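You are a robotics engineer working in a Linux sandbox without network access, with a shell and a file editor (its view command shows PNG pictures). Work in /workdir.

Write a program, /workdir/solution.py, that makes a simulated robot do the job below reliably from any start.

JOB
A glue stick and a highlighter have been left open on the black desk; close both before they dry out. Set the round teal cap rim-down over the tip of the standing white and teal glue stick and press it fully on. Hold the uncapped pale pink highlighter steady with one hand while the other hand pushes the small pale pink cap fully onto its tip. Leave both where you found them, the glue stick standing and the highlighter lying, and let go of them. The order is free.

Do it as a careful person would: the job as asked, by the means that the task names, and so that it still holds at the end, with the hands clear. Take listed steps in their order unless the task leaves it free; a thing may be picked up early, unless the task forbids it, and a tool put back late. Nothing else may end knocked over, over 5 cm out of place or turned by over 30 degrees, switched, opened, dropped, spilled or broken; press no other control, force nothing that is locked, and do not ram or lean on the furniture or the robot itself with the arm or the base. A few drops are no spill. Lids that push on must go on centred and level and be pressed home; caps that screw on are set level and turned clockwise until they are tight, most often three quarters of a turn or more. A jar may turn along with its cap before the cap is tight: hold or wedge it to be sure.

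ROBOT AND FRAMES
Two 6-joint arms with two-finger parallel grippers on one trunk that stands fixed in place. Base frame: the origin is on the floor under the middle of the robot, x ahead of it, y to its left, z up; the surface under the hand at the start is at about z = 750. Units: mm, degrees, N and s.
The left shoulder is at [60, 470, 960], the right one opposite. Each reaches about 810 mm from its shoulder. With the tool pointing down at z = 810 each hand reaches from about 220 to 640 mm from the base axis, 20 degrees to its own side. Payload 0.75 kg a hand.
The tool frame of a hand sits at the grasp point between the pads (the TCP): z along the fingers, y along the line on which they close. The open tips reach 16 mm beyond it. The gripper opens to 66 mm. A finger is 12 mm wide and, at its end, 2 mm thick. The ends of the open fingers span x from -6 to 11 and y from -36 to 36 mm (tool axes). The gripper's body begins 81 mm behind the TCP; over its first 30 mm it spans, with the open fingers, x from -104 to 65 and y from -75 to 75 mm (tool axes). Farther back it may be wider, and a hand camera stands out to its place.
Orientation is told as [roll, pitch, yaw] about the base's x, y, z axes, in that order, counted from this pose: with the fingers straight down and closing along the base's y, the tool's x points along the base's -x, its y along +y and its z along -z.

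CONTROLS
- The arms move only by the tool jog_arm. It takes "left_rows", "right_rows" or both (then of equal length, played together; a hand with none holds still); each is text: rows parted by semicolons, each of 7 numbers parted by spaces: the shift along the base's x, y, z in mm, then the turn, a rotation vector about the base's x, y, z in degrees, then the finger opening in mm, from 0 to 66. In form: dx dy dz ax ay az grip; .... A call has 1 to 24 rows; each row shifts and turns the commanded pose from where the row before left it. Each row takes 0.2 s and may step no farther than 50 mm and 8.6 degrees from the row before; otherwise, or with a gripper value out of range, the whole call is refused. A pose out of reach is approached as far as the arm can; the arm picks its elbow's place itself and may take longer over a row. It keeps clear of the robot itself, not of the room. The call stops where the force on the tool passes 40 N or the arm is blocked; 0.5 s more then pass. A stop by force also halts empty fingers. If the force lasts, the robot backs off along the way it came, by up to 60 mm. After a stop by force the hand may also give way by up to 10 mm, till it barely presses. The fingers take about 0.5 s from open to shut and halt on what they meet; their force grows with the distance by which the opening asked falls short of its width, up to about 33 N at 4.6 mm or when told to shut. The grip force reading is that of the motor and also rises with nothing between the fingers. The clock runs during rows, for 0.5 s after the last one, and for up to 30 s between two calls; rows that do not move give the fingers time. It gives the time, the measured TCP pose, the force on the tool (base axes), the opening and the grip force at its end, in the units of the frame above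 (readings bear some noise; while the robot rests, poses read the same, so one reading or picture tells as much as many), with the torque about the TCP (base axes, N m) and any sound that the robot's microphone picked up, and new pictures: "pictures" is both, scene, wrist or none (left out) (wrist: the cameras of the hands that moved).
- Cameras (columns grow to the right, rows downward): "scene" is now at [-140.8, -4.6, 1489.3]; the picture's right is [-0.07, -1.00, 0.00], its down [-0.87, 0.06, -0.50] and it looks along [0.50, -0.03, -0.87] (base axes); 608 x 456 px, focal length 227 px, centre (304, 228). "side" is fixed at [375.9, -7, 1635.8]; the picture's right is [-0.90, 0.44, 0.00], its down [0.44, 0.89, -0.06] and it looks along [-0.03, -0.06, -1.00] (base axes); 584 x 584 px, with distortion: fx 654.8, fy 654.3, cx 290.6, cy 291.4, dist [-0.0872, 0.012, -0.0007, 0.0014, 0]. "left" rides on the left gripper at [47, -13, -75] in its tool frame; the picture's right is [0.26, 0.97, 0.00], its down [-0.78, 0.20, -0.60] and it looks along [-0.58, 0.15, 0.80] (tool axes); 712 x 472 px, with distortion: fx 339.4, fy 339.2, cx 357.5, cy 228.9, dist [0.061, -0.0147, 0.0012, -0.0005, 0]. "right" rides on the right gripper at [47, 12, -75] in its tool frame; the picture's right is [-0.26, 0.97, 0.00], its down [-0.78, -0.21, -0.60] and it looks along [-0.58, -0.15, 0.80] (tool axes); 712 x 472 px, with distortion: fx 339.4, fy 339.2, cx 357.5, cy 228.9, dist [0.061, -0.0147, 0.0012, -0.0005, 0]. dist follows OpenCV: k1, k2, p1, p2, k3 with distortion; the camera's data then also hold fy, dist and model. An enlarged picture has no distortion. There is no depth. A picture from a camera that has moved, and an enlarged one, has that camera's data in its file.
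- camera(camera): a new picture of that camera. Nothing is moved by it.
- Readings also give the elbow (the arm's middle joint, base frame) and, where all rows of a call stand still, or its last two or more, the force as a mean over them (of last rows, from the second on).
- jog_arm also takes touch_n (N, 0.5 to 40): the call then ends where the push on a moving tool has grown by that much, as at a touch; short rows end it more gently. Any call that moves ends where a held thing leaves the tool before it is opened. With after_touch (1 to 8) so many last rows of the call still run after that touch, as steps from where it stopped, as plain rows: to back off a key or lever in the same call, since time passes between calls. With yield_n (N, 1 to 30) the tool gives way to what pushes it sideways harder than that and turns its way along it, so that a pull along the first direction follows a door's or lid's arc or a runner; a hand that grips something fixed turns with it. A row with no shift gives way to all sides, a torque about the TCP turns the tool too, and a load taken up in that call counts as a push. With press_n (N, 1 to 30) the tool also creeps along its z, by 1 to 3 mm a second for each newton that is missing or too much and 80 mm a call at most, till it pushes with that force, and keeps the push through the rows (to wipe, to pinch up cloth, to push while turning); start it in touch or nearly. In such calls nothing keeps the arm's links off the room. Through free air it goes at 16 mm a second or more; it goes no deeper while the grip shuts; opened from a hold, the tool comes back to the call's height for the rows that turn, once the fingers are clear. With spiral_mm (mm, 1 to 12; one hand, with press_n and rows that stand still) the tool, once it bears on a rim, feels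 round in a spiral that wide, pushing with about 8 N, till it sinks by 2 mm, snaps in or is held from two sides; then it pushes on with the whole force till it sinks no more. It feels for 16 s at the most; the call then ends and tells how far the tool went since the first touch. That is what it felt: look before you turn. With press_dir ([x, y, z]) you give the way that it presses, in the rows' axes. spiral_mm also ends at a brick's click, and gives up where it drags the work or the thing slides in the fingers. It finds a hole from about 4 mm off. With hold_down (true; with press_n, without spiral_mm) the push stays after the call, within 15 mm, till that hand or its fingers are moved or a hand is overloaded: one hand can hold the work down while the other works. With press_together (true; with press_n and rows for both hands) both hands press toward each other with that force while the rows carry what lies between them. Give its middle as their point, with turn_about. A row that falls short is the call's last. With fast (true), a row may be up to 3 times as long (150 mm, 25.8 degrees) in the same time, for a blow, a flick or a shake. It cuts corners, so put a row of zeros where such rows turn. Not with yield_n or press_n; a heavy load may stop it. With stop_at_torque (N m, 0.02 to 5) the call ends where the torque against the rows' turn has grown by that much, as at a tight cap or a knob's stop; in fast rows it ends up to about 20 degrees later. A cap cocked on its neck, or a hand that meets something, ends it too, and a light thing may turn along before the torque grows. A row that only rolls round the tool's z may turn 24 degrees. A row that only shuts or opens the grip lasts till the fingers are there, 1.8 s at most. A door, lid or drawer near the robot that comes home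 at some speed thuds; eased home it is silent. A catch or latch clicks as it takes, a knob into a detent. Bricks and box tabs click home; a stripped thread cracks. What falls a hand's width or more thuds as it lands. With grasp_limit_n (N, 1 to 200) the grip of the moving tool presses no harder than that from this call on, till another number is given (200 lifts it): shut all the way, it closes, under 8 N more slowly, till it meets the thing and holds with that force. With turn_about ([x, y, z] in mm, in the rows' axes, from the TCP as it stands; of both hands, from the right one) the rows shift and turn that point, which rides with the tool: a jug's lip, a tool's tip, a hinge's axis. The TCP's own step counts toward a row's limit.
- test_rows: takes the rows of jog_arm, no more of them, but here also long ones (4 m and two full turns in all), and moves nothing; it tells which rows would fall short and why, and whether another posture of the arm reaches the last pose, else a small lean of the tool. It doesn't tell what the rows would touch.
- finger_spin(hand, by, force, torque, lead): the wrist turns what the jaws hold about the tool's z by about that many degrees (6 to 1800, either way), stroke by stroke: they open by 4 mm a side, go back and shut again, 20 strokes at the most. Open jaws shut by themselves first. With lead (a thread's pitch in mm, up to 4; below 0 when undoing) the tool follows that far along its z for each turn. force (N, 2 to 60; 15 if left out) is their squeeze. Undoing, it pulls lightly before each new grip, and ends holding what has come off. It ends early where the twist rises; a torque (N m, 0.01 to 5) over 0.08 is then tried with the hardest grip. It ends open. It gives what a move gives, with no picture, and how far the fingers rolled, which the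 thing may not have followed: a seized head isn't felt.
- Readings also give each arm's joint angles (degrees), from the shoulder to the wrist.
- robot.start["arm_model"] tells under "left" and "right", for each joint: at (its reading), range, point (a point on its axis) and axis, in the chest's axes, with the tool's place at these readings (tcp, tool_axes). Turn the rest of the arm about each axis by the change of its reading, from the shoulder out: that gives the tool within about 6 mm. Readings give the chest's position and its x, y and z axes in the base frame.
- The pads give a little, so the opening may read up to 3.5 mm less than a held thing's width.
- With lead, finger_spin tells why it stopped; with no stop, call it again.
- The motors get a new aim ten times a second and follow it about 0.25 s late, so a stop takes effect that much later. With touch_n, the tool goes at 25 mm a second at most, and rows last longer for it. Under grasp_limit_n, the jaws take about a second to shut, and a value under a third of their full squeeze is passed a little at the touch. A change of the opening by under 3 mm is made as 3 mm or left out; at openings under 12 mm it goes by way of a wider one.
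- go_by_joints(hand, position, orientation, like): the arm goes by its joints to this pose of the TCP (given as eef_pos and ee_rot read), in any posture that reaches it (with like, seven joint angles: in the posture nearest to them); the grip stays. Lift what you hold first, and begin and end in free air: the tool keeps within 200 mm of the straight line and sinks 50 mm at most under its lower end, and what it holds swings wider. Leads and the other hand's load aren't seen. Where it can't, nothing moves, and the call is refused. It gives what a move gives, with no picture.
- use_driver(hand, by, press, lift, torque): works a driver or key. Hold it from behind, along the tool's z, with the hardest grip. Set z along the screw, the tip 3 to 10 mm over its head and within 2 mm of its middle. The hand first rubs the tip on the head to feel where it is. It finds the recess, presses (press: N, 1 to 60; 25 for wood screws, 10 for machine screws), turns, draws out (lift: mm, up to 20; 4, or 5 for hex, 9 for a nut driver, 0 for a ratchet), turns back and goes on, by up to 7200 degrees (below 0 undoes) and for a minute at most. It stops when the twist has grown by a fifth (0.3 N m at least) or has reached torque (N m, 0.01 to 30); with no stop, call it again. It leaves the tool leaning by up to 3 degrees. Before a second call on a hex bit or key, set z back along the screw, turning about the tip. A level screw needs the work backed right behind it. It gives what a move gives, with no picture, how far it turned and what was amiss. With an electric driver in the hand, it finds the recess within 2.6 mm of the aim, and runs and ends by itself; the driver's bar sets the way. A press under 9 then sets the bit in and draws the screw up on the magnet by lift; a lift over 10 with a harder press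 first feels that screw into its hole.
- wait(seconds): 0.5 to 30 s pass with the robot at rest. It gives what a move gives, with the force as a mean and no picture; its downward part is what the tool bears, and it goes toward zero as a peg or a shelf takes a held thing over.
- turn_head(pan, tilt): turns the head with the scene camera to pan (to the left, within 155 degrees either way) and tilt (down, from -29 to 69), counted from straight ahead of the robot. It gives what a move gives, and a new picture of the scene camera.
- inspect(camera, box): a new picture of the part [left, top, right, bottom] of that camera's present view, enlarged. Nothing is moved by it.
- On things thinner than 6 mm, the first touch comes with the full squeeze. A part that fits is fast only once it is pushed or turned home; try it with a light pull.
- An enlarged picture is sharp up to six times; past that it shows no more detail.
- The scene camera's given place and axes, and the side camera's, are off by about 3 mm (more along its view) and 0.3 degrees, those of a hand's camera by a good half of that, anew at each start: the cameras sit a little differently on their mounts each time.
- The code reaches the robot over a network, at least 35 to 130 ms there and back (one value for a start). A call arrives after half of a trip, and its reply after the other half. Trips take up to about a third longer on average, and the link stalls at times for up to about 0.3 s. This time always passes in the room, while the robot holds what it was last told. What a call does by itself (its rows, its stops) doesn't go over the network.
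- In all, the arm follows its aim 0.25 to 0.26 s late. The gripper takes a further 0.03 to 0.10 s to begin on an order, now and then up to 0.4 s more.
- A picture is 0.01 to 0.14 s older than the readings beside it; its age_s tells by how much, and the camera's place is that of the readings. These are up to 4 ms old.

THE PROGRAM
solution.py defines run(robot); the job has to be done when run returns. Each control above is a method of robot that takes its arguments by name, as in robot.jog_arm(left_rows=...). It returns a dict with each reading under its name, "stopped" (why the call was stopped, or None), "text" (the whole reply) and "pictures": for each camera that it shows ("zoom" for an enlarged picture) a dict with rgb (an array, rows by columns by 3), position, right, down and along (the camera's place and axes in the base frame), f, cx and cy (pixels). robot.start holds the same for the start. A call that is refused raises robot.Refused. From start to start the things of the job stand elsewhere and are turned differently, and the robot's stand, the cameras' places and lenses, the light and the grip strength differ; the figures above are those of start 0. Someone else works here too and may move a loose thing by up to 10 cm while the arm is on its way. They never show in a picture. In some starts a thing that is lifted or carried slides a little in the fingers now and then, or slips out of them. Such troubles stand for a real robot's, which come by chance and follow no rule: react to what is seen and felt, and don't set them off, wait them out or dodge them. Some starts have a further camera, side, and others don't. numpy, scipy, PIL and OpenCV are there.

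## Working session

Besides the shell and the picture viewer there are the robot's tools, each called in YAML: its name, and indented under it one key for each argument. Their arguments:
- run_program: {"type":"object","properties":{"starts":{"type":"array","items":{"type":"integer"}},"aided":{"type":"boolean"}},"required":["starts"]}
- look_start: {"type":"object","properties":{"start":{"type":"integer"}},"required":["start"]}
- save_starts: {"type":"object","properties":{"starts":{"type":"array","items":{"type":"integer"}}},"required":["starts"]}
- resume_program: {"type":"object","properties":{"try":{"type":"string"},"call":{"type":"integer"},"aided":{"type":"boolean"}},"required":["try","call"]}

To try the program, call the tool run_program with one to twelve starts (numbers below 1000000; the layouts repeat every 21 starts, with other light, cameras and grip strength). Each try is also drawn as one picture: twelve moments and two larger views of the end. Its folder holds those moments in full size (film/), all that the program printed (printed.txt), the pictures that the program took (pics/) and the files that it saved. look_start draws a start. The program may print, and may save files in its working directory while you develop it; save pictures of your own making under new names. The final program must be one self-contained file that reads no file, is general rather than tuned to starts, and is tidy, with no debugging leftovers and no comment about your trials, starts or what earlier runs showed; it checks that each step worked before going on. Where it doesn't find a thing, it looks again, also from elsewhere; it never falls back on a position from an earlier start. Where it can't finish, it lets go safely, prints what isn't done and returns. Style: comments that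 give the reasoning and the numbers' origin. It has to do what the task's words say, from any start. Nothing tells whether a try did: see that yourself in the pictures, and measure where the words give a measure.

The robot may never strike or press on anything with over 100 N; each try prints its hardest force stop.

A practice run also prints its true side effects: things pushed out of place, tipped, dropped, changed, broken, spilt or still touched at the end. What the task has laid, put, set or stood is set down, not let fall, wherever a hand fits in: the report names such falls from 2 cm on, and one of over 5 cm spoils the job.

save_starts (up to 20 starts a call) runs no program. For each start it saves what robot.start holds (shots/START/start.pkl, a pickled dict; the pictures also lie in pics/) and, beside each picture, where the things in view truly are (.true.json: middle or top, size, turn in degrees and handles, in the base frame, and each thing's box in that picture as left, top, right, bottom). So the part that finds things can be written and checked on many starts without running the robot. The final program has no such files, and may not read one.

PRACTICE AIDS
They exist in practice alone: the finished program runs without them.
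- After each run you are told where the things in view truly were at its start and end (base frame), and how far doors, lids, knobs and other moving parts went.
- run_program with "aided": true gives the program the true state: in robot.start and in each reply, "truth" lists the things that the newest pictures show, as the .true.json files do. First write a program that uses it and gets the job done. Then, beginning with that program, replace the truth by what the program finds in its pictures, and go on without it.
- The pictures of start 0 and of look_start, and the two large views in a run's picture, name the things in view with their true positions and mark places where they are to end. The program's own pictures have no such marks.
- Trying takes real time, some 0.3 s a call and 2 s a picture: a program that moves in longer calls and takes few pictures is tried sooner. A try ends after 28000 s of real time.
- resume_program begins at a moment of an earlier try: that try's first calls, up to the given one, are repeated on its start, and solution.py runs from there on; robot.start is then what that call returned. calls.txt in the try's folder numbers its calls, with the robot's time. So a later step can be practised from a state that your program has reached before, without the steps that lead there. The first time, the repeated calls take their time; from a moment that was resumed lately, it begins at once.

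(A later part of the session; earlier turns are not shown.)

```bash
cd /workdir && cat src/70_job.py dev_run.py build.sh
```

```text
# ---------------------------------------------------------------- the job

CAP_LEANS = (25, 33, 41, 50, 60, 75)      # steeper, the arms fall short; flatter, their wrists are straight
PEN_LEANS = (90, 82, 98)
TRIES = 6


class Job(Hands):
    def __init__(self, robot):
        super().__init__(robot)
        self.caps = {self.stick: self.teal_cap, self.pen: self.pink_cap}
        self.closed = set()
        self.home = {}      # where each thing was found

    def survey(self):
        """Finds the things anew: with the head's camera, and what that misses with the hands'."""
        for arm in self.arms.values():
            self.park(arm)
        wanted = [thing for thing in self.things if not thing.holder and thing not in map(self.caps.get, self.closed)]
        for thing in wanted:
            thing.place = None
        self.head_lens = self.robot.turn_head(pan=0, tilt=52)["pictures"]["scene"]
        for camera in ("scene", "left", "right"):
            missing = [thing for thing in wanted if thing.place is None]
            view = self.picture(camera, AREA, 0) if missing else None
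            for thing in missing:
                flat = lying(thing.shape, range(0, 360, 5 if thing is self.pen else 15))
                if self.find(camera, view, thing, flat if thing is self.pen else standing(thing.shape)):
                    if not thing.taken:
                        self.home[thing] = thing.T
                elif thing is not self.pen:
                    self.find(camera, view, thing, flat)

    def need(self, *things):
        for thing in things:
            if thing.place is None:
                raise Trouble(f"the {thing.name} is nowhere to be seen")

    def bare_spots(self):
        """Places on the desk between those where the things were found: it is bare there."""
        places = [apply(T, thing.shape.middle) * [1, 1, 0] for thing, T in self.home.items()]
        spots = []
        for a, b in itertools.combinations(places, 2):
            for spot in np.linspace(a, b, 9):
                if all(np.linalg.norm(spot - other) > 30 for other in spots):
                    spots.append(spot)
        return spots

    def cap_on(self, arm, base, seats=None):
        """Brings the cap in this hand over its base, feels it on and presses it home."""
        cap, tip = arm.load, base.shape.z1 - base.seat
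        q, seat = cheapest([best_mate(arm, cap, cap.place, base, base.T, self.others(cap, base), seats)],
                           f"bring the {cap.name} to the {base.name}")

        def aim(height, back=0.0, aside=(0, 0, 0)):
            return over(base.T, nudge(seat, aside), cap.place, height, back)

        def rim(cameras=(arm.hand,)):
            """Where the cap's rim is from its seat. A touch may have moved the base a little."""
            near = np.vstack([apply(cap.T, cap.shape.bounds), apply(base.T @ seat, box((-9, 9), (-9, 9), (-25, tip)))])
            self.loosen(base, [0.2, 0.2, 0.1, 0.15, 0.15, 0.1])
            for camera in cameras:
                self.look(camera, [cap, base], near)
            return apply(inv(base.T), cap.T[:3, 3]) - seat[:3, 3]

        cameras = (arm.hand, base.holder.hand) if base.holder else (arm.hand,)
        self.travel(arm, q)
        for height, back in ((25, 75), (18, 25)):
            self.loosen(cap, SLIP / 5)
            arm.go(aim(tip + height, back), 3, 15)
            self.sight(arm, base, back > 50)
        height, arm.heard_snap = tip + 5, False
        for peck in range(12):
            # The fit is some 0.7 mm wide. If the cap keeps catching, the pictures are off by more
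            # than that: try round about, in a widening spiral.
            aside = rot(UP * 137 * peck) @ [0.4 * np.sqrt(max(0, peck - 2)), 0, 0]
            for _ in range(4):
                arm.go(aim(height + 4, aside=aside), 0.7, 8, tries=2)
                at = rim(cameras)
                if np.linalg.norm((at - aside)[:2]) < 1:
                    break
            sag, heights = arm.sag, [np.inf, np.inf, np.inf, at[2]]
            while heights[-1] > 3 and heights[-4] - heights[-1] > 2 and not arm.heard_snap:
                arm.go(aim(max(heights[-1] - 4, 0), aside=aside), tries=1)
                heights.append(rim()[2])
            height = heights[-1]
            if height <= 3 or arm.heard_snap:
                break
            arm.sag = sag
            arm.follow([nudge(arm.T, 5 * base.T[:3, 2])])
        else:
            raise Trouble(f"the {cap.name} does not go onto the {base.name}")
        for newtons in (5, 9, 13, 17, 21, 25, 29):
            if arm.heard_snap:
                break
            arm.follow([aim(0)] * 2, -newtons * base.T[:3, 2])
            height = rim()[2]
        if not arm.heard_snap:
            raise Trouble(f"the {cap.name} does not snap home")
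        arm.follow([aim(0)])
        self.closed.add(base)
        base.shape = CLOSED_STICK if base is self.stick else CLOSED_PEN
        self.let_go(arm)
        cap.place = None

    def ease(self, cap, arms, cost):
        """Moves a cap to where one of these arms takes it well, if it costs too much where it is."""
        if cost < 9:
            return False
        targets, others = [], self.others(cap)
        for arm, spot in itertools.product(arms, self.bare_spots()):
            way = [heading(arm.shoulder - spot)]
            for extra, T, lean in ((0, standing(cap.shape, way)[0], 33), (3, lying(cap.shape, way)[0], 50)):
                targets.append((extra + best_pick(arm, cap, nudge(T, spot), lean, others)[0], nudge(T, spot)))
        # The five best of either kind: a cap that is rim up can only be laid down.
        targets = [target for kind in (targets[::2], targets[1::2]) for target in sorted(kind, key=lambda t: t[0])[:5]]
        better, *move = self.best_move(cap, targets)
        if better + 2 < cost:
            self.move(*move)
        return better + 2 < cost

    def close_glue(self):
        cap, stick = self.teal_cap, self.stick
        self.need(cap, stick)
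        plans = [NO_PLAN]
        for arm, lean in itertools.product(self.arms.values(), CAP_LEANS):
            cost, G, *way = best_pick(arm, cap, cap.T, lean, self.others(cap))
            if cost < np.inf:
                cost += best_mate(arm, cap, inv(G), stick, stick.T, self.others(cap, stick))[0]
                plans.append((cost, arm, G, *way))
        if self.ease(cap, self.arms.values(), min(plan[0] for plan in plans)):
            return
        arm, *way = cheapest(plans, "take the teal cap")
        self.pick(arm, cap, *way)
        self.cap_on(arm, stick)

    def stand_plans(self, holder, capper, pen_place, cap_place):
        """Ways to hold the highlighter upright on the desk, with the cap coming at it from the side."""
        pen, cap = self.pen, self.pink_cap
        others, bulk = self.others(pen, cap), Bulk(12, pen.shape, pen_place)
        facing = heading(inv(pen_place)[:3, 2])      # the fingers' direction in the highlighter's frame
        for spot, turn in itertools.product(self.bare_spots(), (0, -20, 20)):
            T = nudge(standing(pen.shape, [heading(spot - holder.shoulder) + turn - facing])[0], spot)
            cost, q = rate(holder, nudge(T @ inv(pen_place), 40 * UP), T @ inv(pen_place), bulk, others)
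            if cost < np.inf:
                across = [spin for spin in spins(cap.shape)
                          if abs(np.cos(np.radians(heading((spin @ inv(cap_place))[:3, 2]) - facing))) < 0.7]
                # At the stand the hand is not guided by sight, so it wants the full room.
                cost += (max(0, SAFE + 15 - bulk.room(T @ inv(pen_place), others)) / 10) ** 2
                yield cost + best_mate(capper, cap, cap_place, pen, T, others, across)[0], q, T, across

    def close_highlighter(self):
        cap, pen = self.pink_cap, self.pen
        self.need(cap, pen)
        # The highlighter, taken from above, is the harder to reach: that settles which hand does what.
        holder, *pen_way = cheapest([(cost, arm, *way) for arm in self.arms.values() for lean in PEN_LEANS
                                     for cost, *way in [best_pick(arm, pen, pen.T, lean, self.others(pen, cap))]],
                                    "take the highlighter")
        capper, = set(self.arms.values()) - {holder}
        picks = [best_pick(capper, cap, cap.T, lean, self.others(cap)) for lean in CAP_LEANS]
        if self.ease(cap, [capper], min(pick[0] for pick in picks)):
            return
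        cap_way = cheapest([(cost + plan[0], G, *way) for cost, G, *way in picks if cost < np.inf
                            for plan in self.stand_plans(holder, capper, inv(pen_way[0]), inv(G))], "take the pink cap")
        self.pick(capper, cap, *cap_way)
        self.park(capper)
        self.pick(holder, pen, *pen_way)
        q, T, across = cheapest(self.stand_plans(holder, capper, pen.place, cap.place), "stand the highlighter up")
        self.travel(holder, q)
        self.look("scene", [pen])
        self.lower(holder, T)
        self.cap_on(capper, pen, across)
        self.park(capper)
        self.put_back(holder)

    def astray(self, thing):
        """Whether a thing has fallen over or away from where it was found."""
        if thing.place is None or thing not in self.home:
            return False
        home = self.home[thing]
        return np.linalg.norm(thing.T[:3, 3] - home[:3, 3]) > 35 or angle(thing.T[:3, 2], home[:3, 2]) > 20

    def bring_home(self, thing):
        self.move(*cheapest([self.best_move(thing, [(0, self.home[thing])])], f"bring the {thing.name} back"))

    def recover(self):
        """Lets go safely: the hands put back what they hold, the highlighter first, and stand aside."""
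        for _ in range(3):
            try:
                for arm in self.arms.values():
                    if not arm.load and arm.opening == 0:
                        arm.grip(45)
                    if not arm.load or self.pen.holder not in (None, arm):
                        self.park(arm)
                for arm in sorted(self.arms.values(), key=lambda arm: arm.load is not self.pen):
                    if arm.load:
                        self.put_back(arm)
                        self.park(arm)
                return
            except Trouble as trouble:
                print(f"While letting go: {trouble}.")

    def faults(self):
        """What is still to do, each with the step that does it."""
        stick, pen = self.stick, self.pen
        checks = [(self.astray(stick), "the glue stick does not stand in its place", lambda: self.bring_home(stick)),
                  (stick not in self.closed, "the glue stick is not closed", self.close_glue),
                  (pen not in self.closed, "the highlighter is not closed", self.close_highlighter),
                  (self.astray(pen), "the highlighter does not lie in its place", lambda: self.bring_home(pen))]
        return {fault: step for holds, fault, step in checks if holds}

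    def work(self):
        """Looks at the desk, does the first step that is open, and looks again."""
        tried = []
        for _ in range(4 * TRIES):
            try:
                self.survey()
                fault = next((fault for fault in self.faults() if tried.count(fault) < TRIES), None)
                if fault is None:
                    break
                tried.append(fault)
                self.faults()[fault]()
            except Trouble as trouble:
                print(f"Beginning anew: {trouble}.")
                self.recover()
        for fault in self.faults():
            print(f"Not done: {fault}.")


def run(robot):
    Job(robot).work()


# ---- development wrapper
import pickle, time, traceback, functools
np.set_printoptions(precision=1,suppress=True,linewidth=220)
LOG=[]; CUR={}
def dlog(*a):
    R=CUR['R']; LOG.append('#%d '%len(R.log)+' '.join(str(v) for v in a))
class Logged:
    def __init__(s,robot):
        s._r=robot; s.start=robot.start; s.Refused=robot.Refused; s.log=[]; s.truth={t['name']:t for t in robot.start.get('truth',[])}
    def __getattr__(s,name):
        f=getattr(s._r,name)
        def call(**kw):
            r=f(**kw); r['call']=(name,kw); s.log.append(('',r))
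            for t in r.get('truth',[]) or []: s.truth[t['name']]=t
            if r.get('heard') or r.get('stopped'): dlog('!!',r.get('heard'),r.get('stopped'))
            return r
        return call
TN={'glue stick':'glue stick','teal cap':'glue stick cap','highlighter':'highlighter','pink cap':'highlighter cap'}
_locate=locate; _measure=World.measure
def locate(view,shape,guess,spread,solids):
    fit=_locate(view,shape,guess,spread,solids); CUR['fit']=(guess,spread,solids,fit); return fit
def dev_measure(self,name,view,thing,*a,**k):
    d=self.doubt(name,thing); ok=_measure(self,name,view,thing,*a,**k); guess,spread,so,fit=CUR['fit']; R=CUR['R']; r=R.log[-1][1]
    r.setdefault('fits',[]).append(dict(thing=thing.name,cam=name,shape=thing.shape.parts,guess=guess,spread=spread,C=fit.C,share=fit.share,count=fit.count,solids=so,cov=fit.cov,ok=ok,held=thing.holder and thing.holder.hand))
    s,t=between(guess,fit.C); tr=[t_ for t_ in r.get('truth') or [] if t_['name']==TN[thing.name]]
    dlog('   ',name[0],'%-11s %s %.2f n%d'%(thing.name,'ok' if ok else 'NO',fit.share,fit.count),s,t,'doubt',d,*(('err',apply(thing.T,thing.shape.middle)-tr[0]['centre'],'tilt',tr[0].get('tilt')) if tr else ()))
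    return ok
World.measure=dev_measure
def trace(cls,name,after=None):
    f=getattr(cls,name)
    @functools.wraps(f)
    def g(self,*a,**k):
        if not after: dlog('>',name,*[getattr(v,'hand',None) or v.name for v in a if hasattr(v,'hand') or hasattr(v,'name')])
        r=f(self,*a,**k)
        if after: after(self,*a,**k)
        return r
    setattr(cls,name,g)
for n in ('survey','pick','travel','lower','let_go','cap_on','close_glue','close_highlighter','recover','put_back','move','bring_home'):
    if hasattr(Job,n): trace(Job,n)
def after_follow(s,path,push=None):
    extra=''
    W=CUR['W']
    for base,cap in W.caps.items():
        if cap.holder is s and base.place is not None:
            p=apply(inv(base.T),cap.T[:3,3])-[0,0,base.seat]
            if np.linalg.norm(p)<45: extra='rim %s'%p
    dlog(' ',s.hand[0],'go',s.T[:3,3],'err',np.r_[between(path[-1],s.T)],'F',s.force,'gap',s.gap,extra,'push %s'%push if push is not None else '')
trace(Arm,'follow',after_follow)
trace(Arm,'swing_to',lambda s,q: dlog(' ',s.hand[0],'swung',s.T[:3,3],'q',s.q,'off',s.offset,'t',s.reply['clock']))
trace(Arm,'grip',lambda s,o: dlog(' ',s.hand[0],'grip',o,'gap',s.gap,s.reply[s.hand+'_gripper_force']))
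_print=print
def print(*a): dlog('PRINT',*a); _print('#%d'%len(CUR['R'].log),*a)
def run(robot):
    R=CUR['R']=Logged(robot); t0=time.time()
    try:
        CUR['W']=Job(R); CUR['W'].work()
    except Exception: print(traceback.format_exc()[-700:])
    finally:
        open('dev.txt','w').write('\n'.join(LOG)+'\n'); pickle.dump((R.start,R.log),open('log.pkl','wb'))
        _print('real %.0fs cpu %.0fs'%(time.time()-t0,time.process_time()))
#!/bin/bash
# usage: build.sh [extra files]  -> solution.py
cd /workdir; cat src/*.py "$@" > solution.py; python3 -m py_compile solution.py && wc -l solution.py
```

```bash
cd /workdir && ls runs | tail -5 && ls runs/020_start1 && cut -c1-170 runs/020_start1/dev.txt | sed 's/  */ /g' | grep -n '>' | head -60
```

```text
018_start1
018_start2
019_start1
020_start1
020_start4
calls.txt
dev.txt
film
film.png
log.pkl
pics
printed.txt
solution.py
1:#0 > survey
2:#0 > travel left
4:#1 > travel right
10:#8 > close_glue
11:#8 > pick left teal cap
13:#9 > travel left
25:#20 > cap_on left glue stick
26:#20 > travel left
208:#147 > let_go left
211:#149 > survey
212:#149 > travel left
218:#157 > close_highlighter
219:#157 > pick left pink cap
221:#158 > travel left
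239:#175 > travel left
242:#178 > pick right highlighter
244:#179 > travel right
261:#195 > travel right
265:#200 > lower right
274:#208 > cap_on left highlighter
275:#208 > travel left
318:#236 > let_go left
321:#238 > travel left
324:#240 > put_back right
325:#240 > travel right
328:#244 > lower right
341:#256 > let_go right
344:#258 > survey
345:#258 > travel right
```

```bash
cd /workdir && cut -c1-190 runs/020_start1/dev.txt | sed 's/  */ /g' | sed -n 1,215p
```

```text
#0 > survey
#0 > travel left
#1 l swung [300.7 329.2 993.7] q [ 30.5 -19.1 122.9 -0.2 67.6 0.8] off [0. 0. 0. 0. 0. 0.] t 1.7
#1 > travel right
#2 r swung [ 300.2 -329. 993.9] q [ 30.5 -19.2 122.9 -0.2 67.8 0.6] off [0. 0. 0. 0. 0. 0.] t 3.3
#5 s glue stick ok 0.88 n227 [ 1.1 1. -0.9] [0.2 0.6 1. ] doubt [6.9 0.3] err [ 2.5 3.4 -0. ] tilt 0
#6 s highlighter ok 0.97 n288 [-0.4 -0.5 -2.4] [-0.9 0.1 0.2] doubt [10.6 10. ] err [2.3 3.2 0. ] tilt 90
#7 s teal cap ok 0.95 n94 [-0.5 -0.1 -0.3] [-0. 0.2 0.2] doubt [4.8 0.2]
#8 s pink cap ok 0.94 n72 [-1.6 0.8 -1.8] [-0.3 0.7 0.7] doubt [ 4.6 10. ] err [ 2.2 3.3 -0.1] tilt 0
#8 > close_glue
#8 > pick left teal cap
#9 l grip 45.0 gap 45.0 0.2
#9 > travel left
#10 l swung [456.5 114.9 863.8] q [41.2 27.9 92.2 3. 36.3 -5.9] off [0. 0. 0. 0. 0. 0.] t 16.0
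#11 l go [461.6 109.8 867. ] err [ 0.8 -0.7 -1.4 -0. -0.1 -0.1] F [-12.6 12.1 1.8] gap 45.0 
#12 l teal cap ok 0.96 n193 [-0.5 -9.3 -1.9] [ 1.8 2.9 -1.6] doubt [30.8 4.6] err [2.4 2.8 0.3] tilt 0
#13 l go [474.2 96.9 824.2] err [-1. 0.6 -1.5 -0.2 -0.1 -0. ] F [-13.4 12.1 3.3] gap 45.0 
#14 l teal cap ok 0.98 n198 [-1.8 0.2 2.1] [1.1 0.5 0.1] doubt [3.1 0.9] err [3. 2.4 0.3] tilt 0
#15 l go [482.5 87.7 803.9] err [-0.4 -0.5 0.7 -0.2 -0.2 -0.3] F [-14.2 14.4 2.8] gap 45.0 
#16 l teal cap ok 0.97 n198 [-0.1 0.5 0.6] [ 0.5 -0.8 0.6] doubt [2.3 0.7] err [3.2 2.2 0.3] tilt 0
#17 l go [491.8 80.4 776.1] err [ 0.2 0.5 -1.7 -0. -0.2 0.1] F [-13.3 13.3 5.7] gap 45.0 
#18 l teal cap ok 0.92 n199 [-0.7 0.4 0.3] [ 0.2 3.9 -2.1] doubt [2.3 0.6] err [3.3 2.1 0.3] tilt 0
#19 l grip 0 gap 23.7 33.0
#20 l teal cap ok 0.80 n190 [ 1. 0.2 -0.3] [-0.4 6.1 -3.2] doubt [2.1 2. ] err [ 3.4 2.3 -0.2] tilt 0
#20 > cap_on left glue stick
#20 > travel left
#21 l go [496.9 76. 895.4] err [ 3.8 -3.8 -4.6 0.3 -0.1 -0.3] F [-0.3 1.5 -9.3] gap 23.7 
#22 l swung [409.3 25.6 897.6] q [53.8 31.7 79.1 -6.8 47.1 14. ] off [-0.5 -1.4 2.3 0.6 -3.4 -1.8] t 25.9
#23 l go [404. 27.6 884. ] err [-0.6 1.6 0.7 -0.2 -0.3 -0. ] F [ 3.2 -3.3 0.6] gap 23.7 
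#24 l teal cap ok 0.83 n191 [ 0. -0.1 0.2] [ 3.3 -22.9 12.3] doubt [0.9 0.9] err [ 5.4 3.9 -0.9] tilt 0
#24 l glue stick ok 0.91 n128 [4.6 0.2 0.2] [-0.1 1.9 -0.7] doubt [5.7 0.8] err [ 3.4 1.8 -0. ] tilt 0
#25 l go [437.9 -7.5 876.6] err [-2.3 1.6 0.2 -0.1 0.2 0.1] F [-14.4 19.9 -1.4] gap 23.7 
#26 l teal cap ok 0.73 n190 [ 0. -0. 0.1] [-1.4 14.3 -7.6] doubt [1. 1.] err [ 3.9 0.1 -0.1] tilt 0
#26 l glue stick ok 0.92 n291 [-1.1 1.6 1.9] [-0.4 0.2 -0.3] doubt [5. 0.9] err [ 3.5 1.6 -0. ] tilt 0
#27 l go [455.9 -26.6 866.1] err [-2.2 0.2 -1.3 0.1 0.2 0.3] F [-17.1 22.4 -0.6] gap 23.7 rim [-2.2 0.2 27.9] 
#28 l go [458. -26.5 866.2] err [-0. 0.2 -1.2 0.3 -0. -0.2] F [-14.1 16.8 1.3] gap 23.7 rim [-0. 0.3 28. ] 
#29 l teal cap ok 0.80 n189 [ 0. 0. -0.1] [-0.6 6.6 -3.5] doubt [0.5 0.8] err [ 3.9 0.1 -0.4] tilt 1
#29 l glue stick ok 0.96 n237 [-0.9 0.5 1.7] [-0.3 2.7 -1.3] doubt [3.8 0.6] err [ 3.8 1.3 -0. ] tilt 0
#30 l go [458.7 -26.7 866.9] err [ 0.4 0.5 -0.5 -0. 0.3 0.1] F [-8.3 10.5 -4.9] gap 23.7 rim [ 0.2 0.4 28.7] 
#31 l teal cap ok 0.80 n191 [0. 0. 0.1] [-0.7 5.9 -3.1] doubt [0.4 0.7] err [ 3.2 1.3 -0.5] tilt 1
#31 l glue stick ok 0.94 n242 [ 0.1 -0.6 -0.2] [0.4 0.2 0. ] doubt [1.1 0.4] err [ 3.9 1.1 -0. ] tilt 0
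#32 l go [459.3 -28.1 867.4] err [ 0.8 -0.7 3.6 -0.5 -0.1 0.1] F [-5.8 6.8 3.7] gap 23.7 rim [ 0.9 -0.9 29.3] 
#33 l teal cap ok 0.83 n190 [-0. -0.1 0.2] [ -2.6 22.3 -11.8] doubt [0.3 0.6] err [ 3.9 1.5 -0.2] tilt 1
#33 l glue stick ok 0.95 n238 [-0.1 -0.2 -0.3] [ 0.4 -0.5 0.3] doubt [0.9 0.3] err [ 3.9 1. -0. ] tilt 0
#34 l go [459. -28.9 866.4] err [ 0.5 -1.3 2.4 -0.3 -0.5 -0.4] F [ 3.2 -4.4 4.5] gap 23.7 rim [ 0.8 -1.5 28.2] 
#35 l teal cap ok 0.82 n190 [-0. 0. 0.] [ -2.8 22.8 -12.1] doubt [0.3 0.5] err [3.8 1.3 0.7] tilt 1
#35 l glue stick ok 0.94 n240 [ 0.2 0.1 -0. ] [ 0.1 0.9 -0.4] doubt [0.9 0.3] err [ 4. 0.9 -0. ] tilt 0
#36 l go [458.7 -26.1 859.7] err [ 0.1 1.6 -3.1 0.2 0.3 0.1] F [-6.7 5.9 3.7] gap 23.7 rim [-0. 1.7 21.5] 
#37 l teal cap ok 0.81 n191 [ 0. -0. 0.1] [-1.5 13.8 -7.3] doubt [0.3 0.5] err [ 3.9 1.3 -0.1] tilt 0
#37 l glue stick ok 0.95 n215 [0.1 0. 0.1] [-0.1 0.7 -0.3] doubt [1.4 0.4] err [ 4. 0.9 -0. ] tilt 0
#38 l go [458.4 -29.1 859. ] err [-0.1 -1.4 3. -0. -0.3 -0.2] F [ 2.3 -3. 6.7] gap 23.7 rim [ 0. -1.4 20.8] 
#39 l teal cap ok 0.78 n191 [-0. 0. 0.1] [-1.5 13.5 -7.2] doubt [0.2 0.5] err [3.2 0.8 0.4] tilt 1
#39 l glue stick ok 0.94 n205 [-0.4 0.9 -0.1] [ 1.4 -1.7 3.3] doubt [1.4 0.4] err [ 4. 2.4 -0. ] tilt 2
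#40 l go [459.2 -28.3 857.8] err [ 0.7 0.3 3.3 0.1 -0.2 0.1] F [-16.3 20.6 4.4] gap 23.7 rim [ 0.7 0.4 19.6] 
#41 l teal cap ok 0.75 n192 [-0. -0. 0.] [-0.5 5.2 -2.7] doubt [0.2 0.4] err [ 4. 1.9 -1. ] tilt 1
#41 l glue stick ok 0.95 n206 [ 0.2 -0.7 0.1] [ 0.9 -1.2 1.3] doubt [1.7 0.4] err [ 4.1 1.2 -0. ] tilt 1
#42 l go [459.5 -30.1 858.4] err [ 0.8 -1. 3.9 -0.8 -0.4 0.2] F [-7.7 7. 9.1] gap 23.7 rim [ 1. -1.3 20.2] 
#43 l teal cap ok 0.78 n191 [-0. 0. -0.2] [-1.1 10.1 -5.3] doubt [0.2 0.4] err [ 4.4 1.7 -0.5] tilt 1
#43 l glue stick ok 0.95 n210 [-0.2 -0.2 0.1] [ 1.6 -1.5 2.1] doubt [1.1 0.4] err [ 4.3 1.7 -1. ] tilt 3
#44 l go [460.2 -30.8 860.5] err [ 0.2 -0.3 -2.9 0.1 0.3 -0. ] F [-2.2 2.9 -6.8] gap 23.7 rim [ 1.4 -1.2 22.3] 
#45 l go [459.9 -31.8 865.3] err [ 1.1 -1.7 2.9 -0.7 -0.2 0.1] F [-7.9 10.7 -3.5] gap 23.7 rim [ 1.2 -1.9 27.2] 
#46 l go [458.7 -31. 864.6] err [-0.2 -0.9 2.1 -0.1 -0. -0.3] F [-9.8 14.3 1.7] gap 23.7 rim [-0.1 -0.9 26.4] 
#47 l teal cap ok 0.79 n190 [-0.1 0. -0.3] [-1.1 9.6 -5.1] doubt [0.2 0.4] err [ 4.4 1. -0.5] tilt 1
#47 l glue stick ok 0.96 n240 [ 0.2 -0.9 0.1] [-0.3 -0.7 -0.8] doubt [2.1 0.4] err [ 4.3 0.1 -0. ] tilt 0
#48 l go [460.6 -27.2 859.1] err [ 1.7 2.2 -3.3 0.3 0.1 0.3] F [ 17.9 -24.8 -2.1] gap 23.7 rim [ 1.5 2.4 20.9] 
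#49 l go [458.5 -28.6 859.4] err [-0.4 0.7 -3.1 0.2 0.3 0. ] F [ 2.8 -2.5 -6.5] gap 23.7 rim [-0.6 0.7 21.2] 
#50 l teal cap ok 0.77 n192 [ 0. -0. 0.2] [ 0.1 -0.2 0.1] doubt [0.2 0.4] err [ 4. 1.2 -0.1] tilt 1
#50 l glue stick ok 0.95 n221 [-0. -0.2 0.1] [-0.4 0.2 -0.9] doubt [1.5 0.4] err [ 4.2 0.3 -0. ] tilt 0
#51 l go [459.6 -30. 860.1] err [ 0.7 -1.1 3.9 -0.2 -0. 0.1] F [ 18.9 -24. -2.1] gap 23.7 rim [ 0.8 -1.2 22. ] 
#52 l teal cap ok 0.82 n190 [ 0. 0. -0.] [ 0. 0.2 -0.2] doubt [0.2 0.3] err [3.6 0.8 0.5] tilt 1
#52 l glue stick ok 0.96 n229 [ 0. -0.2 0.1] [-0.3 0.4 -0.6] doubt [1.2 0.4] err [ 4.2 0.4 -0. ] tilt 0
#53 l go [459.1 -29. 858.4] err [ 0.3 -0.5 1.7 -0.3 -0.1 0.1] F [ 18. -25.7 -1.6] gap 23.7 rim [ 0.3 -0.6 20.3] 
#54 l teal cap ok 0.80 n192 [-0. 0. 0.1] [-0.1 -0. -0. ] doubt [0.2 0.3] err [4. 0.9 0.7] tilt 1
#54 l glue stick ok 0.96 n219 [-0.1 -0.1 -0.1] [-0.4 0.4 -0.5] doubt [1.7 0.4] err [ 4.2 0.5 -0. ] tilt 0
#55 l go [459.6 -29.5 858.7] err [ 0.8 -1.2 3.8 -0.4 -0.3 -0.2] F [ 15.9 -20.8 0.6] gap 23.7 rim [ 1. -1.3 20.6] 
#56 l teal cap ok 0.79 n191 [-0. 0. 0.1] [ 1.9 -15.2 8. ] doubt [0.2 0.3] err [3.6 1. 0.1] tilt 1
#56 l glue stick ok 0.96 n221 [-0.3 0.5 0.3] [ 0. 0.1 -0.1] doubt [1.2 0.4] err [ 4.2 1.4 -0. ] tilt 0
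#57 l go [460.1 -30.1 863.9] err [ 0.2 0. 0.1 0.2 0.2 -0.1] F [-4. 4.7 -8.2] gap 23.7 rim [ 1.4 -1.7 25.7] 
#58 l go [459.8 -30.6 864.3] err [ 0.9 -2.2 1.5 -0.3 -0.1 -0.2] F [ 15.1 -17.8 -4.7] gap 23.7 rim [ 1.1 -2.2 26.1] 
#59 l go [458. -27.8 862.1] err [-0.9 0.6 -0.6 -0.1 0. -0.3] F [ 20.4 -25.9 -2.5] gap 23.7 rim [-0.9 0.5 23.9] 
#60 l teal cap ok 0.78 n190 [-0. 0. -0.1] [ 0.5 -3.7 2. ] doubt [0.2 0.3] err [3.4 2. 0.4] tilt 1
#60 l glue stick ok 0.95 n229 [ 0.2 -0.5 -0.3] [-0.1 0. -0.1] doubt [1.4 0.4] err [ 4.2 0.5 -0. ] tilt 0
#61 l go [458.9 -28. 862.9] err [ 0.1 0.3 4. -0.1 -0.3 0.1] F [ 1.5 -2.4 3.9] gap 23.7 rim [ 0.2 0.3 24.8] 
#62 l teal cap ok 0.80 n191 [-0. -0. -0.3] [-1.1 9.9 -5.2] doubt [0.2 0.3] err [3.8 0.9 0.4] tilt 1
#62 l glue stick ok 0.96 n229 [ 0.1 0.5 -0.1] [-0.1 -0. -0. ] doubt [0.8 0.3] err [ 4.2 0.5 -0. ] tilt 0
#63 l go [460. -28. 862.9] err [ 1.2 0.3 3.7 -0.3 -0.4 0.3] F [ 1.3 -2.5 4.5] gap 23.7 rim [ 1.3 0.2 24.7] 
#64 l teal cap ok 0.82 n191 [ 0. 0. -0.] [-1.8 14. -7.4] doubt [0.1 0.3] err [4. 0.9 0.1] tilt 1
#64 l glue stick ok 0.96 n232 [-0. 0.2 -0. ] [-0.1 0.2 -0.1] doubt [0.9 0.3] err [ 4.2 0.6 -0. ] tilt 0
#65 l go [459.5 -26.8 858.4] err [ 0.7 1.3 -0.8 -0. 0.1 0.4] F [-10.3 11.5 3. ] gap 23.7 rim [ 0.6 1.4 20.2] 
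#66 l teal cap ok 0.76 n190 [ 0. -0. -0.1] [ 0.2 0.1 -0. ] doubt [0.1 0.3] err [3.6 0.9 0.7] tilt 1
#66 l glue stick ok 0.95 n210 [0. 0.1 0.2] [-0.2 1.1 -0.6] doubt [1.3 0.3] err [ 4.2 0.5 -0. ] tilt 0
#67 l go [459.9 -28.7 858.8] err [ 1.1 -0.5 4.2 -0.3 -0.1 0.2] F [-1. 3. 8.5] gap 23.7 rim [ 1.2 -0.6 20.7] 
#68 l teal cap ok 0.77 n192 [0. 0. 0.1] [-0. 0. 0.] doubt [0.1 0.3] err [4.1 1.3 0.2] tilt 1
#68 l glue stick ok 0.95 n216 [0.1 0.5 0. ] [ 0.9 -0.9 1.2] doubt [1.2 0.4] err [ 4.3 1.3 -0. ] tilt 1
#69 l go [459.1 -29.1 858.1] err [ 0.2 -0.4 3.4 -0.5 -0.4 -0.2] F [-8.9 14.4 7.5] gap 23.7 rim [ 0.4 -0.6 19.9] 
#70 l teal cap ok 0.81 n192 [0. 0. 0.] [-0. 0.5 -0.2] doubt [0.1 0.2] err [ 3.1 1.7 -0.5] tilt 1
#70 l glue stick ok 0.95 n218 [-0.3 -0.3 -0.1] [ 0.2 -0.6 0.7] doubt [1. 0.4] err [ 4.2 1.2 -0. ] tilt 1
#71 l go [459.5 -29.4 858. ] err [ 0.7 -0.6 3.2 -0.1 -0. -0.2] F [-14.1 21. 8.3] gap 23.7 rim [ 0.8 -0.5 19.8] 
#72 l teal cap ok 0.78 n192 [ 0. -0. 0.1] [ 0.1 0. -0. ] doubt [0.1 0.2] err [3.4 1.6 0.4] tilt 1
#72 l glue stick ok 0.96 n219 [ 0.1 -0.2 -0. ] [-0.1 -0.4 0.3] doubt [1.7 0.4] err [ 4.2 1.2 -0. ] tilt 0
#73 l go [458. -28.8 859.6] err [-1.9 1.3 -4.1 0.6 0.5 -0.1] F [-1.8 3.3 -8.8] gap 23.7 rim [-1. 0.3 21.4] 
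#74 l go [458.7 -28.7 864.3] err [-0.3 -0.1 1.6 0.1 0.2 0.2] F [ 21.1 -26.6 -3.7] gap 23.7 rim [-0.1 0.3 26.1] 
#75 l go [460.1 -28.1 863.2] err [ 1.1 0.5 0.4 -0.2 -0. 0.3] F [ 18. -24.2 -2.4] gap 23.7 rim [ 1.3 0.8 25. ] 
#76 l teal cap ok 0.77 n191 [-0. -0. -0.2] [-1.1 9.8 -5.1] doubt [0.1 0.2] err [ 3.7 1.8 -0.8] tilt 1
#76 l glue stick ok 0.96 n235 [-0. -0.7 0.2] [-0.1 -0.4 -0.2] doubt [1.5 0.4] err [ 4.2 1.3 -0. ] tilt 0
#77 l go [459.9 -27.2 862.4] err [ 0.9 1.2 -0.4 0.1 -0.1 0.1] F [ 19.3 -25.9 -3.3] gap 23.7 rim [ 1.1 1.6 24.2] 
#78 l go [459.5 -27.3 862. ] err [ 0.4 1.1 -0.7 -0.2 -0. 0. ] F [ 8.5 -10.8 -3.8] gap 23.7 rim [ 0.6 1.3 23.8] 
#79 l teal cap ok 0.80 n190 [ 0. 0. -0.2] [ 0.4 -3.6 2. ] doubt [0.1 0.2] err [4.4 1.5 0.3] tilt 1
#79 l glue stick ok 0.96 n229 [0. 0.2 0.1] [-0.4 1.1 -0.9] doubt [1.5 0.4] err [ 4.2 1.4 -0. ] tilt 0
#80 l go [459.1 -28.4 862. ] err [ 0. -0.3 3.7 -0.3 -0.2 -0.2] F [ 6.6 -7.5 4.1] gap 23.7 rim [ 0.4 -0.1 23.8] 
#81 l teal cap ok 0.80 n190 [0. 0. 0.] [ -2.7 22.1 -11.6] doubt [0.1 0.2] err [3.7 1.3 0.1] tilt 1
#81 l glue stick ok 0.97 n229 [-0.1 -0. -0.1] [-0.1 -0.1 -0.1] doubt [0.9 0.3] err [ 4.2 1.5 -0. ] tilt 0
#82 l go [458.7 -28. 860.3] err [-0.3 0. 2. -0.1 -0.2 -0.1] F [ 4.3 -6. 5.1] gap 23.7 rim [ 0. 0.3 22.1] 
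#83 l teal cap ok 0.81 n190 [-0. -0. -0.] [ 0.9 -7.3 3.9] doubt [0.1 0.2] err [3.7 1.7 0.8] tilt 1
#83 l glue stick ok 0.96 n221 [0.2 0.3 0.1] [-0.1 0.1 -0.1] doubt [1. 0.3] err [ 4.2 1.5 -0. ] tilt 0
#84 l go [459.4 -27.7 858.1] err [ 0.3 0.3 1.4 -0.2 -0. -0.1] F [-8.7 9.5 4.9] gap 23.7 rim [ 0.6 0.5 20. ] 
#85 l teal cap ok 0.79 n191 [-0. 0. 0.] [-0.2 2.4 -1.2] doubt [0.1 0.2] err [3.2 1.3 0.8] tilt 1
#85 l glue stick ok 0.96 n212 [-0.1 0.1 -0.1] [-0.2 1. -0.6] doubt [1.1 0.3] err [ 4.2 1.5 -0. ] tilt 0
#86 l go [459.7 -28.4 858.4] err [ 0.7 -0.4 3.6 -0.5 -0.1 -0.1] F [ 2.8 -1.6 10.3] gap 23.7 rim [ 1.1 -0.3 20.2] 
#87 l teal cap ok 0.80 n192 [-0. 0. 0.1] [ 1.9 -15.4 8.1] doubt [0.1 0.2] err [ 3.8 1.3 -0. ] tilt 1
#87 l glue stick ok 0.95 n216 [-0.3 0.3 0.1] [ 0.5 -0.8 0.5] doubt [0.9 0.3] err [ 4.3 1.4 -0. ] tilt 1
#88 l go [459.7 -28.3 857.9] err [ 0.5 -0.2 3.2 -0.4 -0.4 -0.2] F [-11.1 13.9 7.1] gap 23.7 rim [ 1. 0. 19.8] 
#89 l teal cap ok 0.80 n191 [0. 0. 0.] [-0.1 0.4 -0.1] doubt [0.1 0.2] err [ 3.6 1.4 -0.6] tilt 1
#89 l glue stick ok 0.96 n218 [-0. -0.4 0. ] [-0.1 -0.2 0.1] doubt [0.8 0.3] err [ 4.2 1.4 -0. ] tilt 0
#90 l go [460.1 -28. 861.5] err [ 0. 1. -2.2 0.4 0.2 -0.1] F [-2.8 2.5 -8.3] gap 23.7 rim [ 1.3 0.6 23.3] 
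#91 l go [458.9 -27.2 861.9] err [ 0.7 1.3 -0.8 0.3 0.3 -0. ] F [ 6.8 -9.1 -6.7] gap 23.7 rim [-0.2 1.4 23.7] 
#92 l go [458.7 -28.6 863.4] err [ 0.4 -0.1 0.7 -0. 0. -0. ] F [ 15.8 -18.5 -3.8] gap 23.7 rim [-0.1 -0.2 25.2] 
#93 l teal cap ok 0.82 n192 [-0. -0. -0.2] [-0.5 5.3 -2.7] doubt [0.1 0.2] err [ 3.6 1.8 -0.2] tilt 1
#93 l glue stick ok 0.96 n235 [ 0.1 -0.4 0.2] [-0. 0. -0.1] doubt [1.4 0.4] err [ 4.3 1.4 -0. ] tilt 0
#94 l go [459. -29.6 864.5] err [ 0.7 -1.2 1.8 -0.2 -0.2 -0.1] F [ 19.9 -24.8 -3. ] gap 23.7 rim [ 0.3 -1.3 26.4] 
#95 l go [458.2 -28.4 861. ] err [-0.1 0.1 -1.7 -0.1 -0.1 0. ] F [ 21.4 -24.5 -2.4] gap 23.7 rim [-0.6 -0.1 22.8] 
#96 l teal cap ok 0.81 n191 [-0. -0. 0.1] [ 2. -15.2 8. ] doubt [0.1 0.2] err [ 3.9 1.6 -0.1] tilt 1
#96 l glue stick ok 0.96 n223 [ 0.1 -0.2 0.1] [-0.2 0.6 -0.4] doubt [1.3 0.4] err [ 4.2 1.5 -0. ] tilt 0
#97 l go [457.2 -27.4 858.3] err [-1. 0.9 1.1 -0.1 -0. -0.1] F [ 11.9 -15.7 5. ] gap 23.7 rim [-1.6 0.7 20.1] 
#98 l teal cap ok 0.69 n192 [-0. -0. 0.3] [ 1.9 -13.1 6.9] doubt [0.1 0.2] err [4.2 1.5 0.7] tilt 1
#98 l glue stick ok 0.95 n185 [ 0.2 0.4 -0.2] [ 0.6 -0.5 0.2] doubt [1.3 0.4] err [ 3.4 1.5 -0. ] tilt 1
#99 l go [456.9 -27.5 857.9] err [-1.5 0.9 3.5 -0.1 -0. -0.2] F [-4.6 4.9 4.3] gap 23.7 rim [-2.2 0.6 19.8] 
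#100 l teal cap ok 0.71 n190 [-0. -0. -0.1] [ 0.9 -6.9 3.7] doubt [0.1 0.2] err [3.9 1.4 0.4] tilt 1
#100 l glue stick ok 0.95 n187 [-0.1 -0. -0.2] [ 0.3 -0.4 0. ] doubt [0.6 0.3] err [ 3.4 1.4 -0. ] tilt 0
#101 l go [458.4 -28.5 858.1] err [-0.1 -0.1 3.7 -0.1 -0.2 -0.1] F [-16.8 21.6 2.3] gap 23.7 rim [-0.6 -0.2 19.9] 
#102 l teal cap ok 0.70 n191 [ 0. -0. 0.1] [-1.5 12.8 -6.7] doubt [0.1 0.2] err [3.7 1.7 0.4] tilt 1
#102 l glue stick ok 0.95 n183 [-0.2 0.3 -0.1] [ 1. 0.5 -0.9] doubt [1.6 0.4] err [ 3.7 1.4 -0. ] tilt 2
#103 l go [459.2 -28.7 857.7] err [ 0.1 -0.2 3.8 -0.4 -0.3 0.2] F [-15.3 20.6 5. ] gap 23.7 rim [-0.4 -0.4 19.5] 
#104 l teal cap ok 0.73 n191 [-0. 0. -0.4] [-1.1 9.4 -4.9] doubt [0.1 0.2] err [ 3.2 1.3 -0.1] tilt 1
#104 l glue stick ok 0.95 n183 [-0.2 -0.2 -0.1] [ 1.1 0.6 -0.7] doubt [1.4 0.4] err [ 2.9 1.3 -0. ] tilt 2
#105 l go [457.9 -26.5 856.9] err [-1.7 2.6 -5.9 0.6 0.5 0. ] F [ 7.2 -10.3 -6.8] gap 23.7 rim [-2.5 2.1 18.7] 
#106 l go [456.7 -26.5 858.1] err [-4.2 2.6 -3.7 0.3 0.3 0.1] F [-15.5 19.2 -1.7] gap 23.7 rim [-3.9 2.1 19.9] 
#107 l go [460.9 -29.9 866.4] err [ 0. -0.7 4.6 -0.2 0.1 0.1] F [-19.2 22.1 -0.4] gap 23.7 rim [ 0.5 -1.2 28.2] 
#108 l teal cap ok 0.87 n189 [ 0. -0. -0.1] [ 0.2 0.2 -0.2] doubt [0.1 0.2] err [ 3.2 1. -1.3] tilt 1
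#108 l glue stick ok 0.95 n241 [ 0.2 -1.2 0.2] [-0.4 -0.4 0.7] doubt [2. 0.4] err [ 4.7 1.3 -0. ] tilt 0
#109 l go [461.4 -31.5 867. ] err [ 1. -2.4 5.2 -0.4 -0.3 -0.1] F [ 5.4 -5.5 3.7] gap 23.7 rim [ 1.8 -2.9 28.9] 
#110 l go [461.1 -30. 862.5] err [ 0.6 -1. 0.7 -0.1 -0.3 -0.3] F [ 3.7 -4.8 5.6] gap 23.7 rim [ 1.4 -1.4 24.4] 
#111 l teal cap ok 0.79 n190 [ 0. 0. -0.1] [-0.6 5.2 -2.7] doubt [0.1 0.2] err [3.9 1. 0.8] tilt 1
#111 l glue stick ok 0.95 n237 [-0.2 0.2 -0.2] [-0.4 -0.3 0.4] doubt [1.5 0.4] err [ 4.6 1.4 -0. ] tilt 0
#112 l go [461. -28.3 859.3] err [ 0.9 0.7 -2.5 0.1 -0. 0.1] F [ 15.4 -18.9 -0.7] gap 23.7 rim [ 1.5 0.4 21.1] 
#113 l go [457.5 -28.6 858.5] err [-2.6 0.3 -3.3 0.6 0.3 0.1] F [ 0.4 0.6 -6.5] gap 23.7 rim [-2.2 0. 20.3] 
#114 l teal cap ok 0.75 n192 [-0. -0. 0.1] [ 2. -15.4 8.1] doubt [0.1 0.2] err [ 4.5 1.3 -0.2] tilt 0
#114 l glue stick ok 0.94 n211 [0.2 0. 0.4] [-0.4 0.4 -0.1] doubt [1.4 0.4] err [ 4.5 1.4 -0. ] tilt 0
#115 l go [458.6 -28.5 859.3] err [-1.4 0.4 -2.5 0.3 0.5 0. ] F [ 8.2 -12. -3.3] gap 23.7 rim [-1.1 0.1 21.1] 
#116 l go [459.7 -29.2 860.1] err [-0.3 -0.3 -1.7 -0.1 0.3 0. ] F [ 10.5 -13. -4.7] gap 23.7 rim [ 0.2 -0.8 22. ] 
#117 l teal cap ok 0.80 n192 [-0. 0. 0.] [ 1.9 -15.3 8.1] doubt [0.1 0.2] err [ 3.3 1.5 -0.5] tilt 0
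#117 l glue stick ok 0.96 n228 [-0.1 -0.2 0. ] [-0.3 0.5 -0.2] doubt [1.3 0.4] err [ 4.5 1.4 -0. ] tilt 0
#118 l go [460. -30.8 860.1] err [ 0.2 -2. 3.3 -0.2 -0.4 -0.1] F [ 19.4 -23.4 -3.1] gap 23.7 rim [ 1. -2.5 22. ] 
#119 l teal cap ok 0.78 n190 [-0. -0. -0.1] [-0.4 3.2 -1.6] doubt [0.1 0.2] err [3.6 2.1 0.4] tilt 1
#119 l glue stick ok 0.96 n230 [-0. 0.3 -0.1] [-0.1 -0.5 0.2] doubt [1.4 0.4] err [ 4.4 1.5 -0. ] tilt 0
#120 l go [458.9 -29.6 858.4] err [-0.8 -0.8 2. -0.4 -0.5 -0.2] F [ 18.3 -25.3 -2.1] gap 23.7 rim [ 0.1 -1.4 20.2] 
#121 l teal cap ok 0.82 n191 [0. 0. 0.] [ 0. 0.3 -0.2] doubt [0.1 0.2] err [ 3.9 1.6 -0.2] tilt 1
#121 l glue stick ok 0.96 n223 [ 0. -0. -0.2] [-0.4 -0.2 -0.4] doubt [1.8 0.4] err [ 4.4 1.6 -0. ] tilt 1
#122 l go [459.4 -29.4 858.7] err [-0.2 -1. 3.6 -0.6 -0.1 -0.1] F [ 3.2 -7.6 5.2] gap 23.7 rim [ 0.4 -1.7 20.5] 
#123 l teal cap ok 0.78 n190 [-0. -0. -0.] [-0.4 2.9 -1.5] doubt [0.1 0.2] err [4.2 1.5 0.2] tilt 1
#123 l glue stick ok 0.96 n222 [-0.1 0.5 -0.1] [-0.4 0.5 -0.5] doubt [1.3 0.3] err [ 4.4 1.7 -0. ] tilt 1
#124 l go [460.7 -28. 860.2] err [ 1.1 1.8 -3.8 0.3 0.2 -0.1] F [ 7.7 -10.7 -5.6] gap 23.7 rim [ 1.6 -0.3 22.1] 
#125 l go [458.9 -27.5 863.2] err [ 0. -0.5 0.1 0. -0.2 -0.1] F [ 20. -23.1 -4.1] gap 23.7 rim [-0. 0.3 25. ] 
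#126 l teal cap ok 0.77 n190 [-0. -0. -0.1] [ 0.9 -6.8 3.6] doubt [0.1 0.2] err [ 3.9 1.6 -0.5] tilt 1
#126 l glue stick ok 0.96 n231 [ 0.1 -0.2 0.2] [ 0.1 -0.5 0.5] doubt [1.5 0.4] err [ 4.4 1.7 -0. ] tilt 0
#127 l go [459. -27.9 863.1] err [ 0.1 -0.8 3.3 -0.3 -0.3 -0.2] F [ 12.3 -17. 0.5] gap 23.7 rim [ 0.2 -0.1 24.9] 
#128 l teal cap ok 0.82 n190 [-0. -0. -0.] [-0.4 3.2 -1.6] doubt [0.1 0.2] err [4.3 1.2 0.1] tilt 1
#128 l glue stick ok 0.96 n230 [ 0.1 -0. 0.2] [ 0.2 -0.7 0.5] doubt [1.3 0.4] err [ 4.4 1.6 -0. ] tilt 0
#129 l go [459.8 -26.7 862.7] err [ 0.9 0.4 3.5 -0.2 -0.3 -0.1] F [ 4.4 -5.2 2.9] gap 23.7 rim [ 0.9 1.2 24.5] 
#130 l teal cap ok 0.82 n191 [ 0. -0. -0.] [-0.1 0.6 -0.2] doubt [0.1 0.2] err [ 4. 1.2 -0.2] tilt 1
#130 l glue stick ok 0.96 n229 [0.1 0.1 0. ] [-0. 0.6 -0.2] doubt [0.8 0.3] err [ 4.4 1.6 -0. ] tilt 0
#131 l go [458.2 -26.9 860.9] err [-0.7 0.3 2. 0.1 -0.4 -0.1] F [ 2.2 -3.1 4.5] gap 23.7 rim [-0.8 1.1 22.7] 
#132 l teal cap ok 0.78 n190 [-0. 0. -0.1] [-0.4 3.2 -1.6] doubt [0.1 0.2] err [3.9 2.1 0. ] tilt 1
#132 l glue stick ok 0.96 n219 [-0.1 0.1 -0.2] [ 0.1 -0.3 0.2] doubt [1.3 0.3] err [ 4.4 1.6 -0. ] tilt 0
#133 l go [457.4 -26.5 855.2] err [-1.5 0.8 -1.9 0.1 0.4 0.1] F [-7.1 9.5 2.5] gap 23.7 rim [-1.9 1.5 17. ] 
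#134 l teal cap ok 0.68 n192 [ 0. -0. -0.1] [ 0.6 -3.4 1.8] doubt [0.1 0.2] err [3.5 1.4 0.7] tilt 0
#134 l glue stick ok 0.94 n187 [-0.2 0.1 -0.3] [ 0.3 -0.9 0.5] doubt [1.4 0.3] err [ 4.4 1.6 -0. ] tilt 0
#135 l go [458.1 -27.2 852. ] err [-0.8 0. 0.4 -0.1 -0.1 0.1] F [ 0.9 -1.7 4.8] gap 23.7 rim [-0.9 0.7 13.8] 
#136 l teal cap ok 0.63 n192 [ 0. 0. -0.1] [ 0.6 -3.8 2.1] doubt [0.1 0.2] err [4.1 1.7 0.2] tilt 1
#136 l glue stick ok 0.94 n184 [ 0.1 -0.1 -0.3] [ 0.3 -0.5 0.3] doubt [1.5 0.4] err [ 4.4 1.6 -0. ] tilt 0
#137 l go [458.3 -27.2 847.7] err [-0.6 0.1 -0.6 0. -0.1 0.1] F [-3.1 2.2 4.3] gap 23.7 rim [-0.8 0.9 9.5] 
#138 l teal cap ok 0.62 n192 [ 0. -0. 0.3] [ 1.1 -7.2 3.8] doubt [0.1 0.2] err [3.4 1.6 0.1] tilt 1
#138 l glue stick ok 0.91 n193 [-0.2 0. 0. ] [ 0.3 -0.4 0.2] doubt [1.4 0.4] err [ 4.4 1.5 -0. ] tilt 0
#139 l go [458. -26.7 842. ] err [-1. 0.6 -2. -0.3 -0.1 0. ] F [ 1.9 -2.4 4.9] gap 23.7 rim [-1.1 1.2 3.8] 
#140 l teal cap ok 0.76 n186 [ 0. 0. -0.1] [-0.3 1. -0.4] doubt [0.1 0.2] err [ 3.7 1.2 -0.3] tilt 1
#140 l glue stick ok 0.91 n199 [-0.1 -0.1 0. ] [-0.3 1.8 -1. ] doubt [1.5 0.4] err [ 4.4 1.5 -0. ] tilt 0
#141 l go [458.8 -27.2 839.7] err [-0.1 0.1 1.5 -0.2 0. 0.1] F [-16.5 19.4 5.5] gap 23.7 rim [-0.3 0.7 1.5] 
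#142 l teal cap ok 0.72 n185 [ 0. -0. -0.7] [ 0.4 -5.3 2.9] doubt [0.1 0.1] err [ 3.6 1.8 -0. ] tilt 1
#142 l glue stick ok 0.92 n199 [0.1 0.1 0.1] [ 0.1 -1.1 0.6] doubt [1.6 0.4] err [ 4.4 1.5 -0. ] tilt 0
#143 l go [458.6 -27.6 839.6] err [-0.4 0.5 1.5 0.2 -0.2 -0.1] F [-9.1 14. 13.1] gap 23.7 rim [-0.4 0.5 1.5] push [-0. 0. -5.]
#144 l teal cap ok 0.64 n189 [ 0. 0. -0.3] [-0.4 2. -0.9] doubt [0.1 0.1] err [ 3.4 1.5 -0.2] tilt 1
#144 l glue stick ok 0.91 n191 [0.1 0.2 0.1] [-0. -0.6 0.4] doubt [1.3 0.4] err [ 4.4 1.5 -0. ] tilt 0
#145 !! snap None
#145 l go [458.6 -27.6 838.5] err [-0.5 0.5 0.4 0.1 0.1 -0. ] F [-13.8 17.1 16.3] gap 23.7 rim [-0.6 0.5 0.4] push [-0. 0. -9.]
#146 l teal cap NO 0.58 n191 [-0. 0. 0.1] [ 1. -5.6 3. ] doubt [0.1 0.1] err [ 3.2 1.4 -0.1] tilt 0
#146 l glue stick ok 0.93 n187 [-0.1 0.3 0.1] [ 0.1 -0.8 0.5] doubt [1.2 0.3] err [ 3.4 1.5 -0. ] tilt 0
#147 l go [459.4 -28.5 838.2] err [ 0.4 -0.4 0.1 0.1 0.1 -0. ] F [-17.2 20.5 6.6] gap 23.7 rim [ 0.4 -0.3 0.1] 
#147 > let_go left
#148 l grip 45.0 gap 44.6 0.0
#149 l go [448.1 -14.4 867.2] err [ 3. -3.6 -8.4 0.5 0.1 -0.2] F [ 17.7 -21.5 -4.6] gap 44.6 
#149 > survey
#149 > travel left
#150 l go [445.2 -11. 916.1] err [-2.9 3.4 -3.9 0.7 0.5 -0.1] F [-2. 1.9 -8.1] gap 44.6 
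#152 l swung [ 305.4 324.9 1023. ] q [ 30.4 -19.3 116.5 -0.5 73.6 2.8] off [-0.4 -1.6 2.6 1.4 -3.3 -3. ] t 112.9
#155 s glue stick ok 0.84 n243 [ 1.8 -2.3 -1.4] [ 0.1 -5. -6.3] doubt [4.5 0.2] err [3.2 1.4 7.2] tilt 0
```

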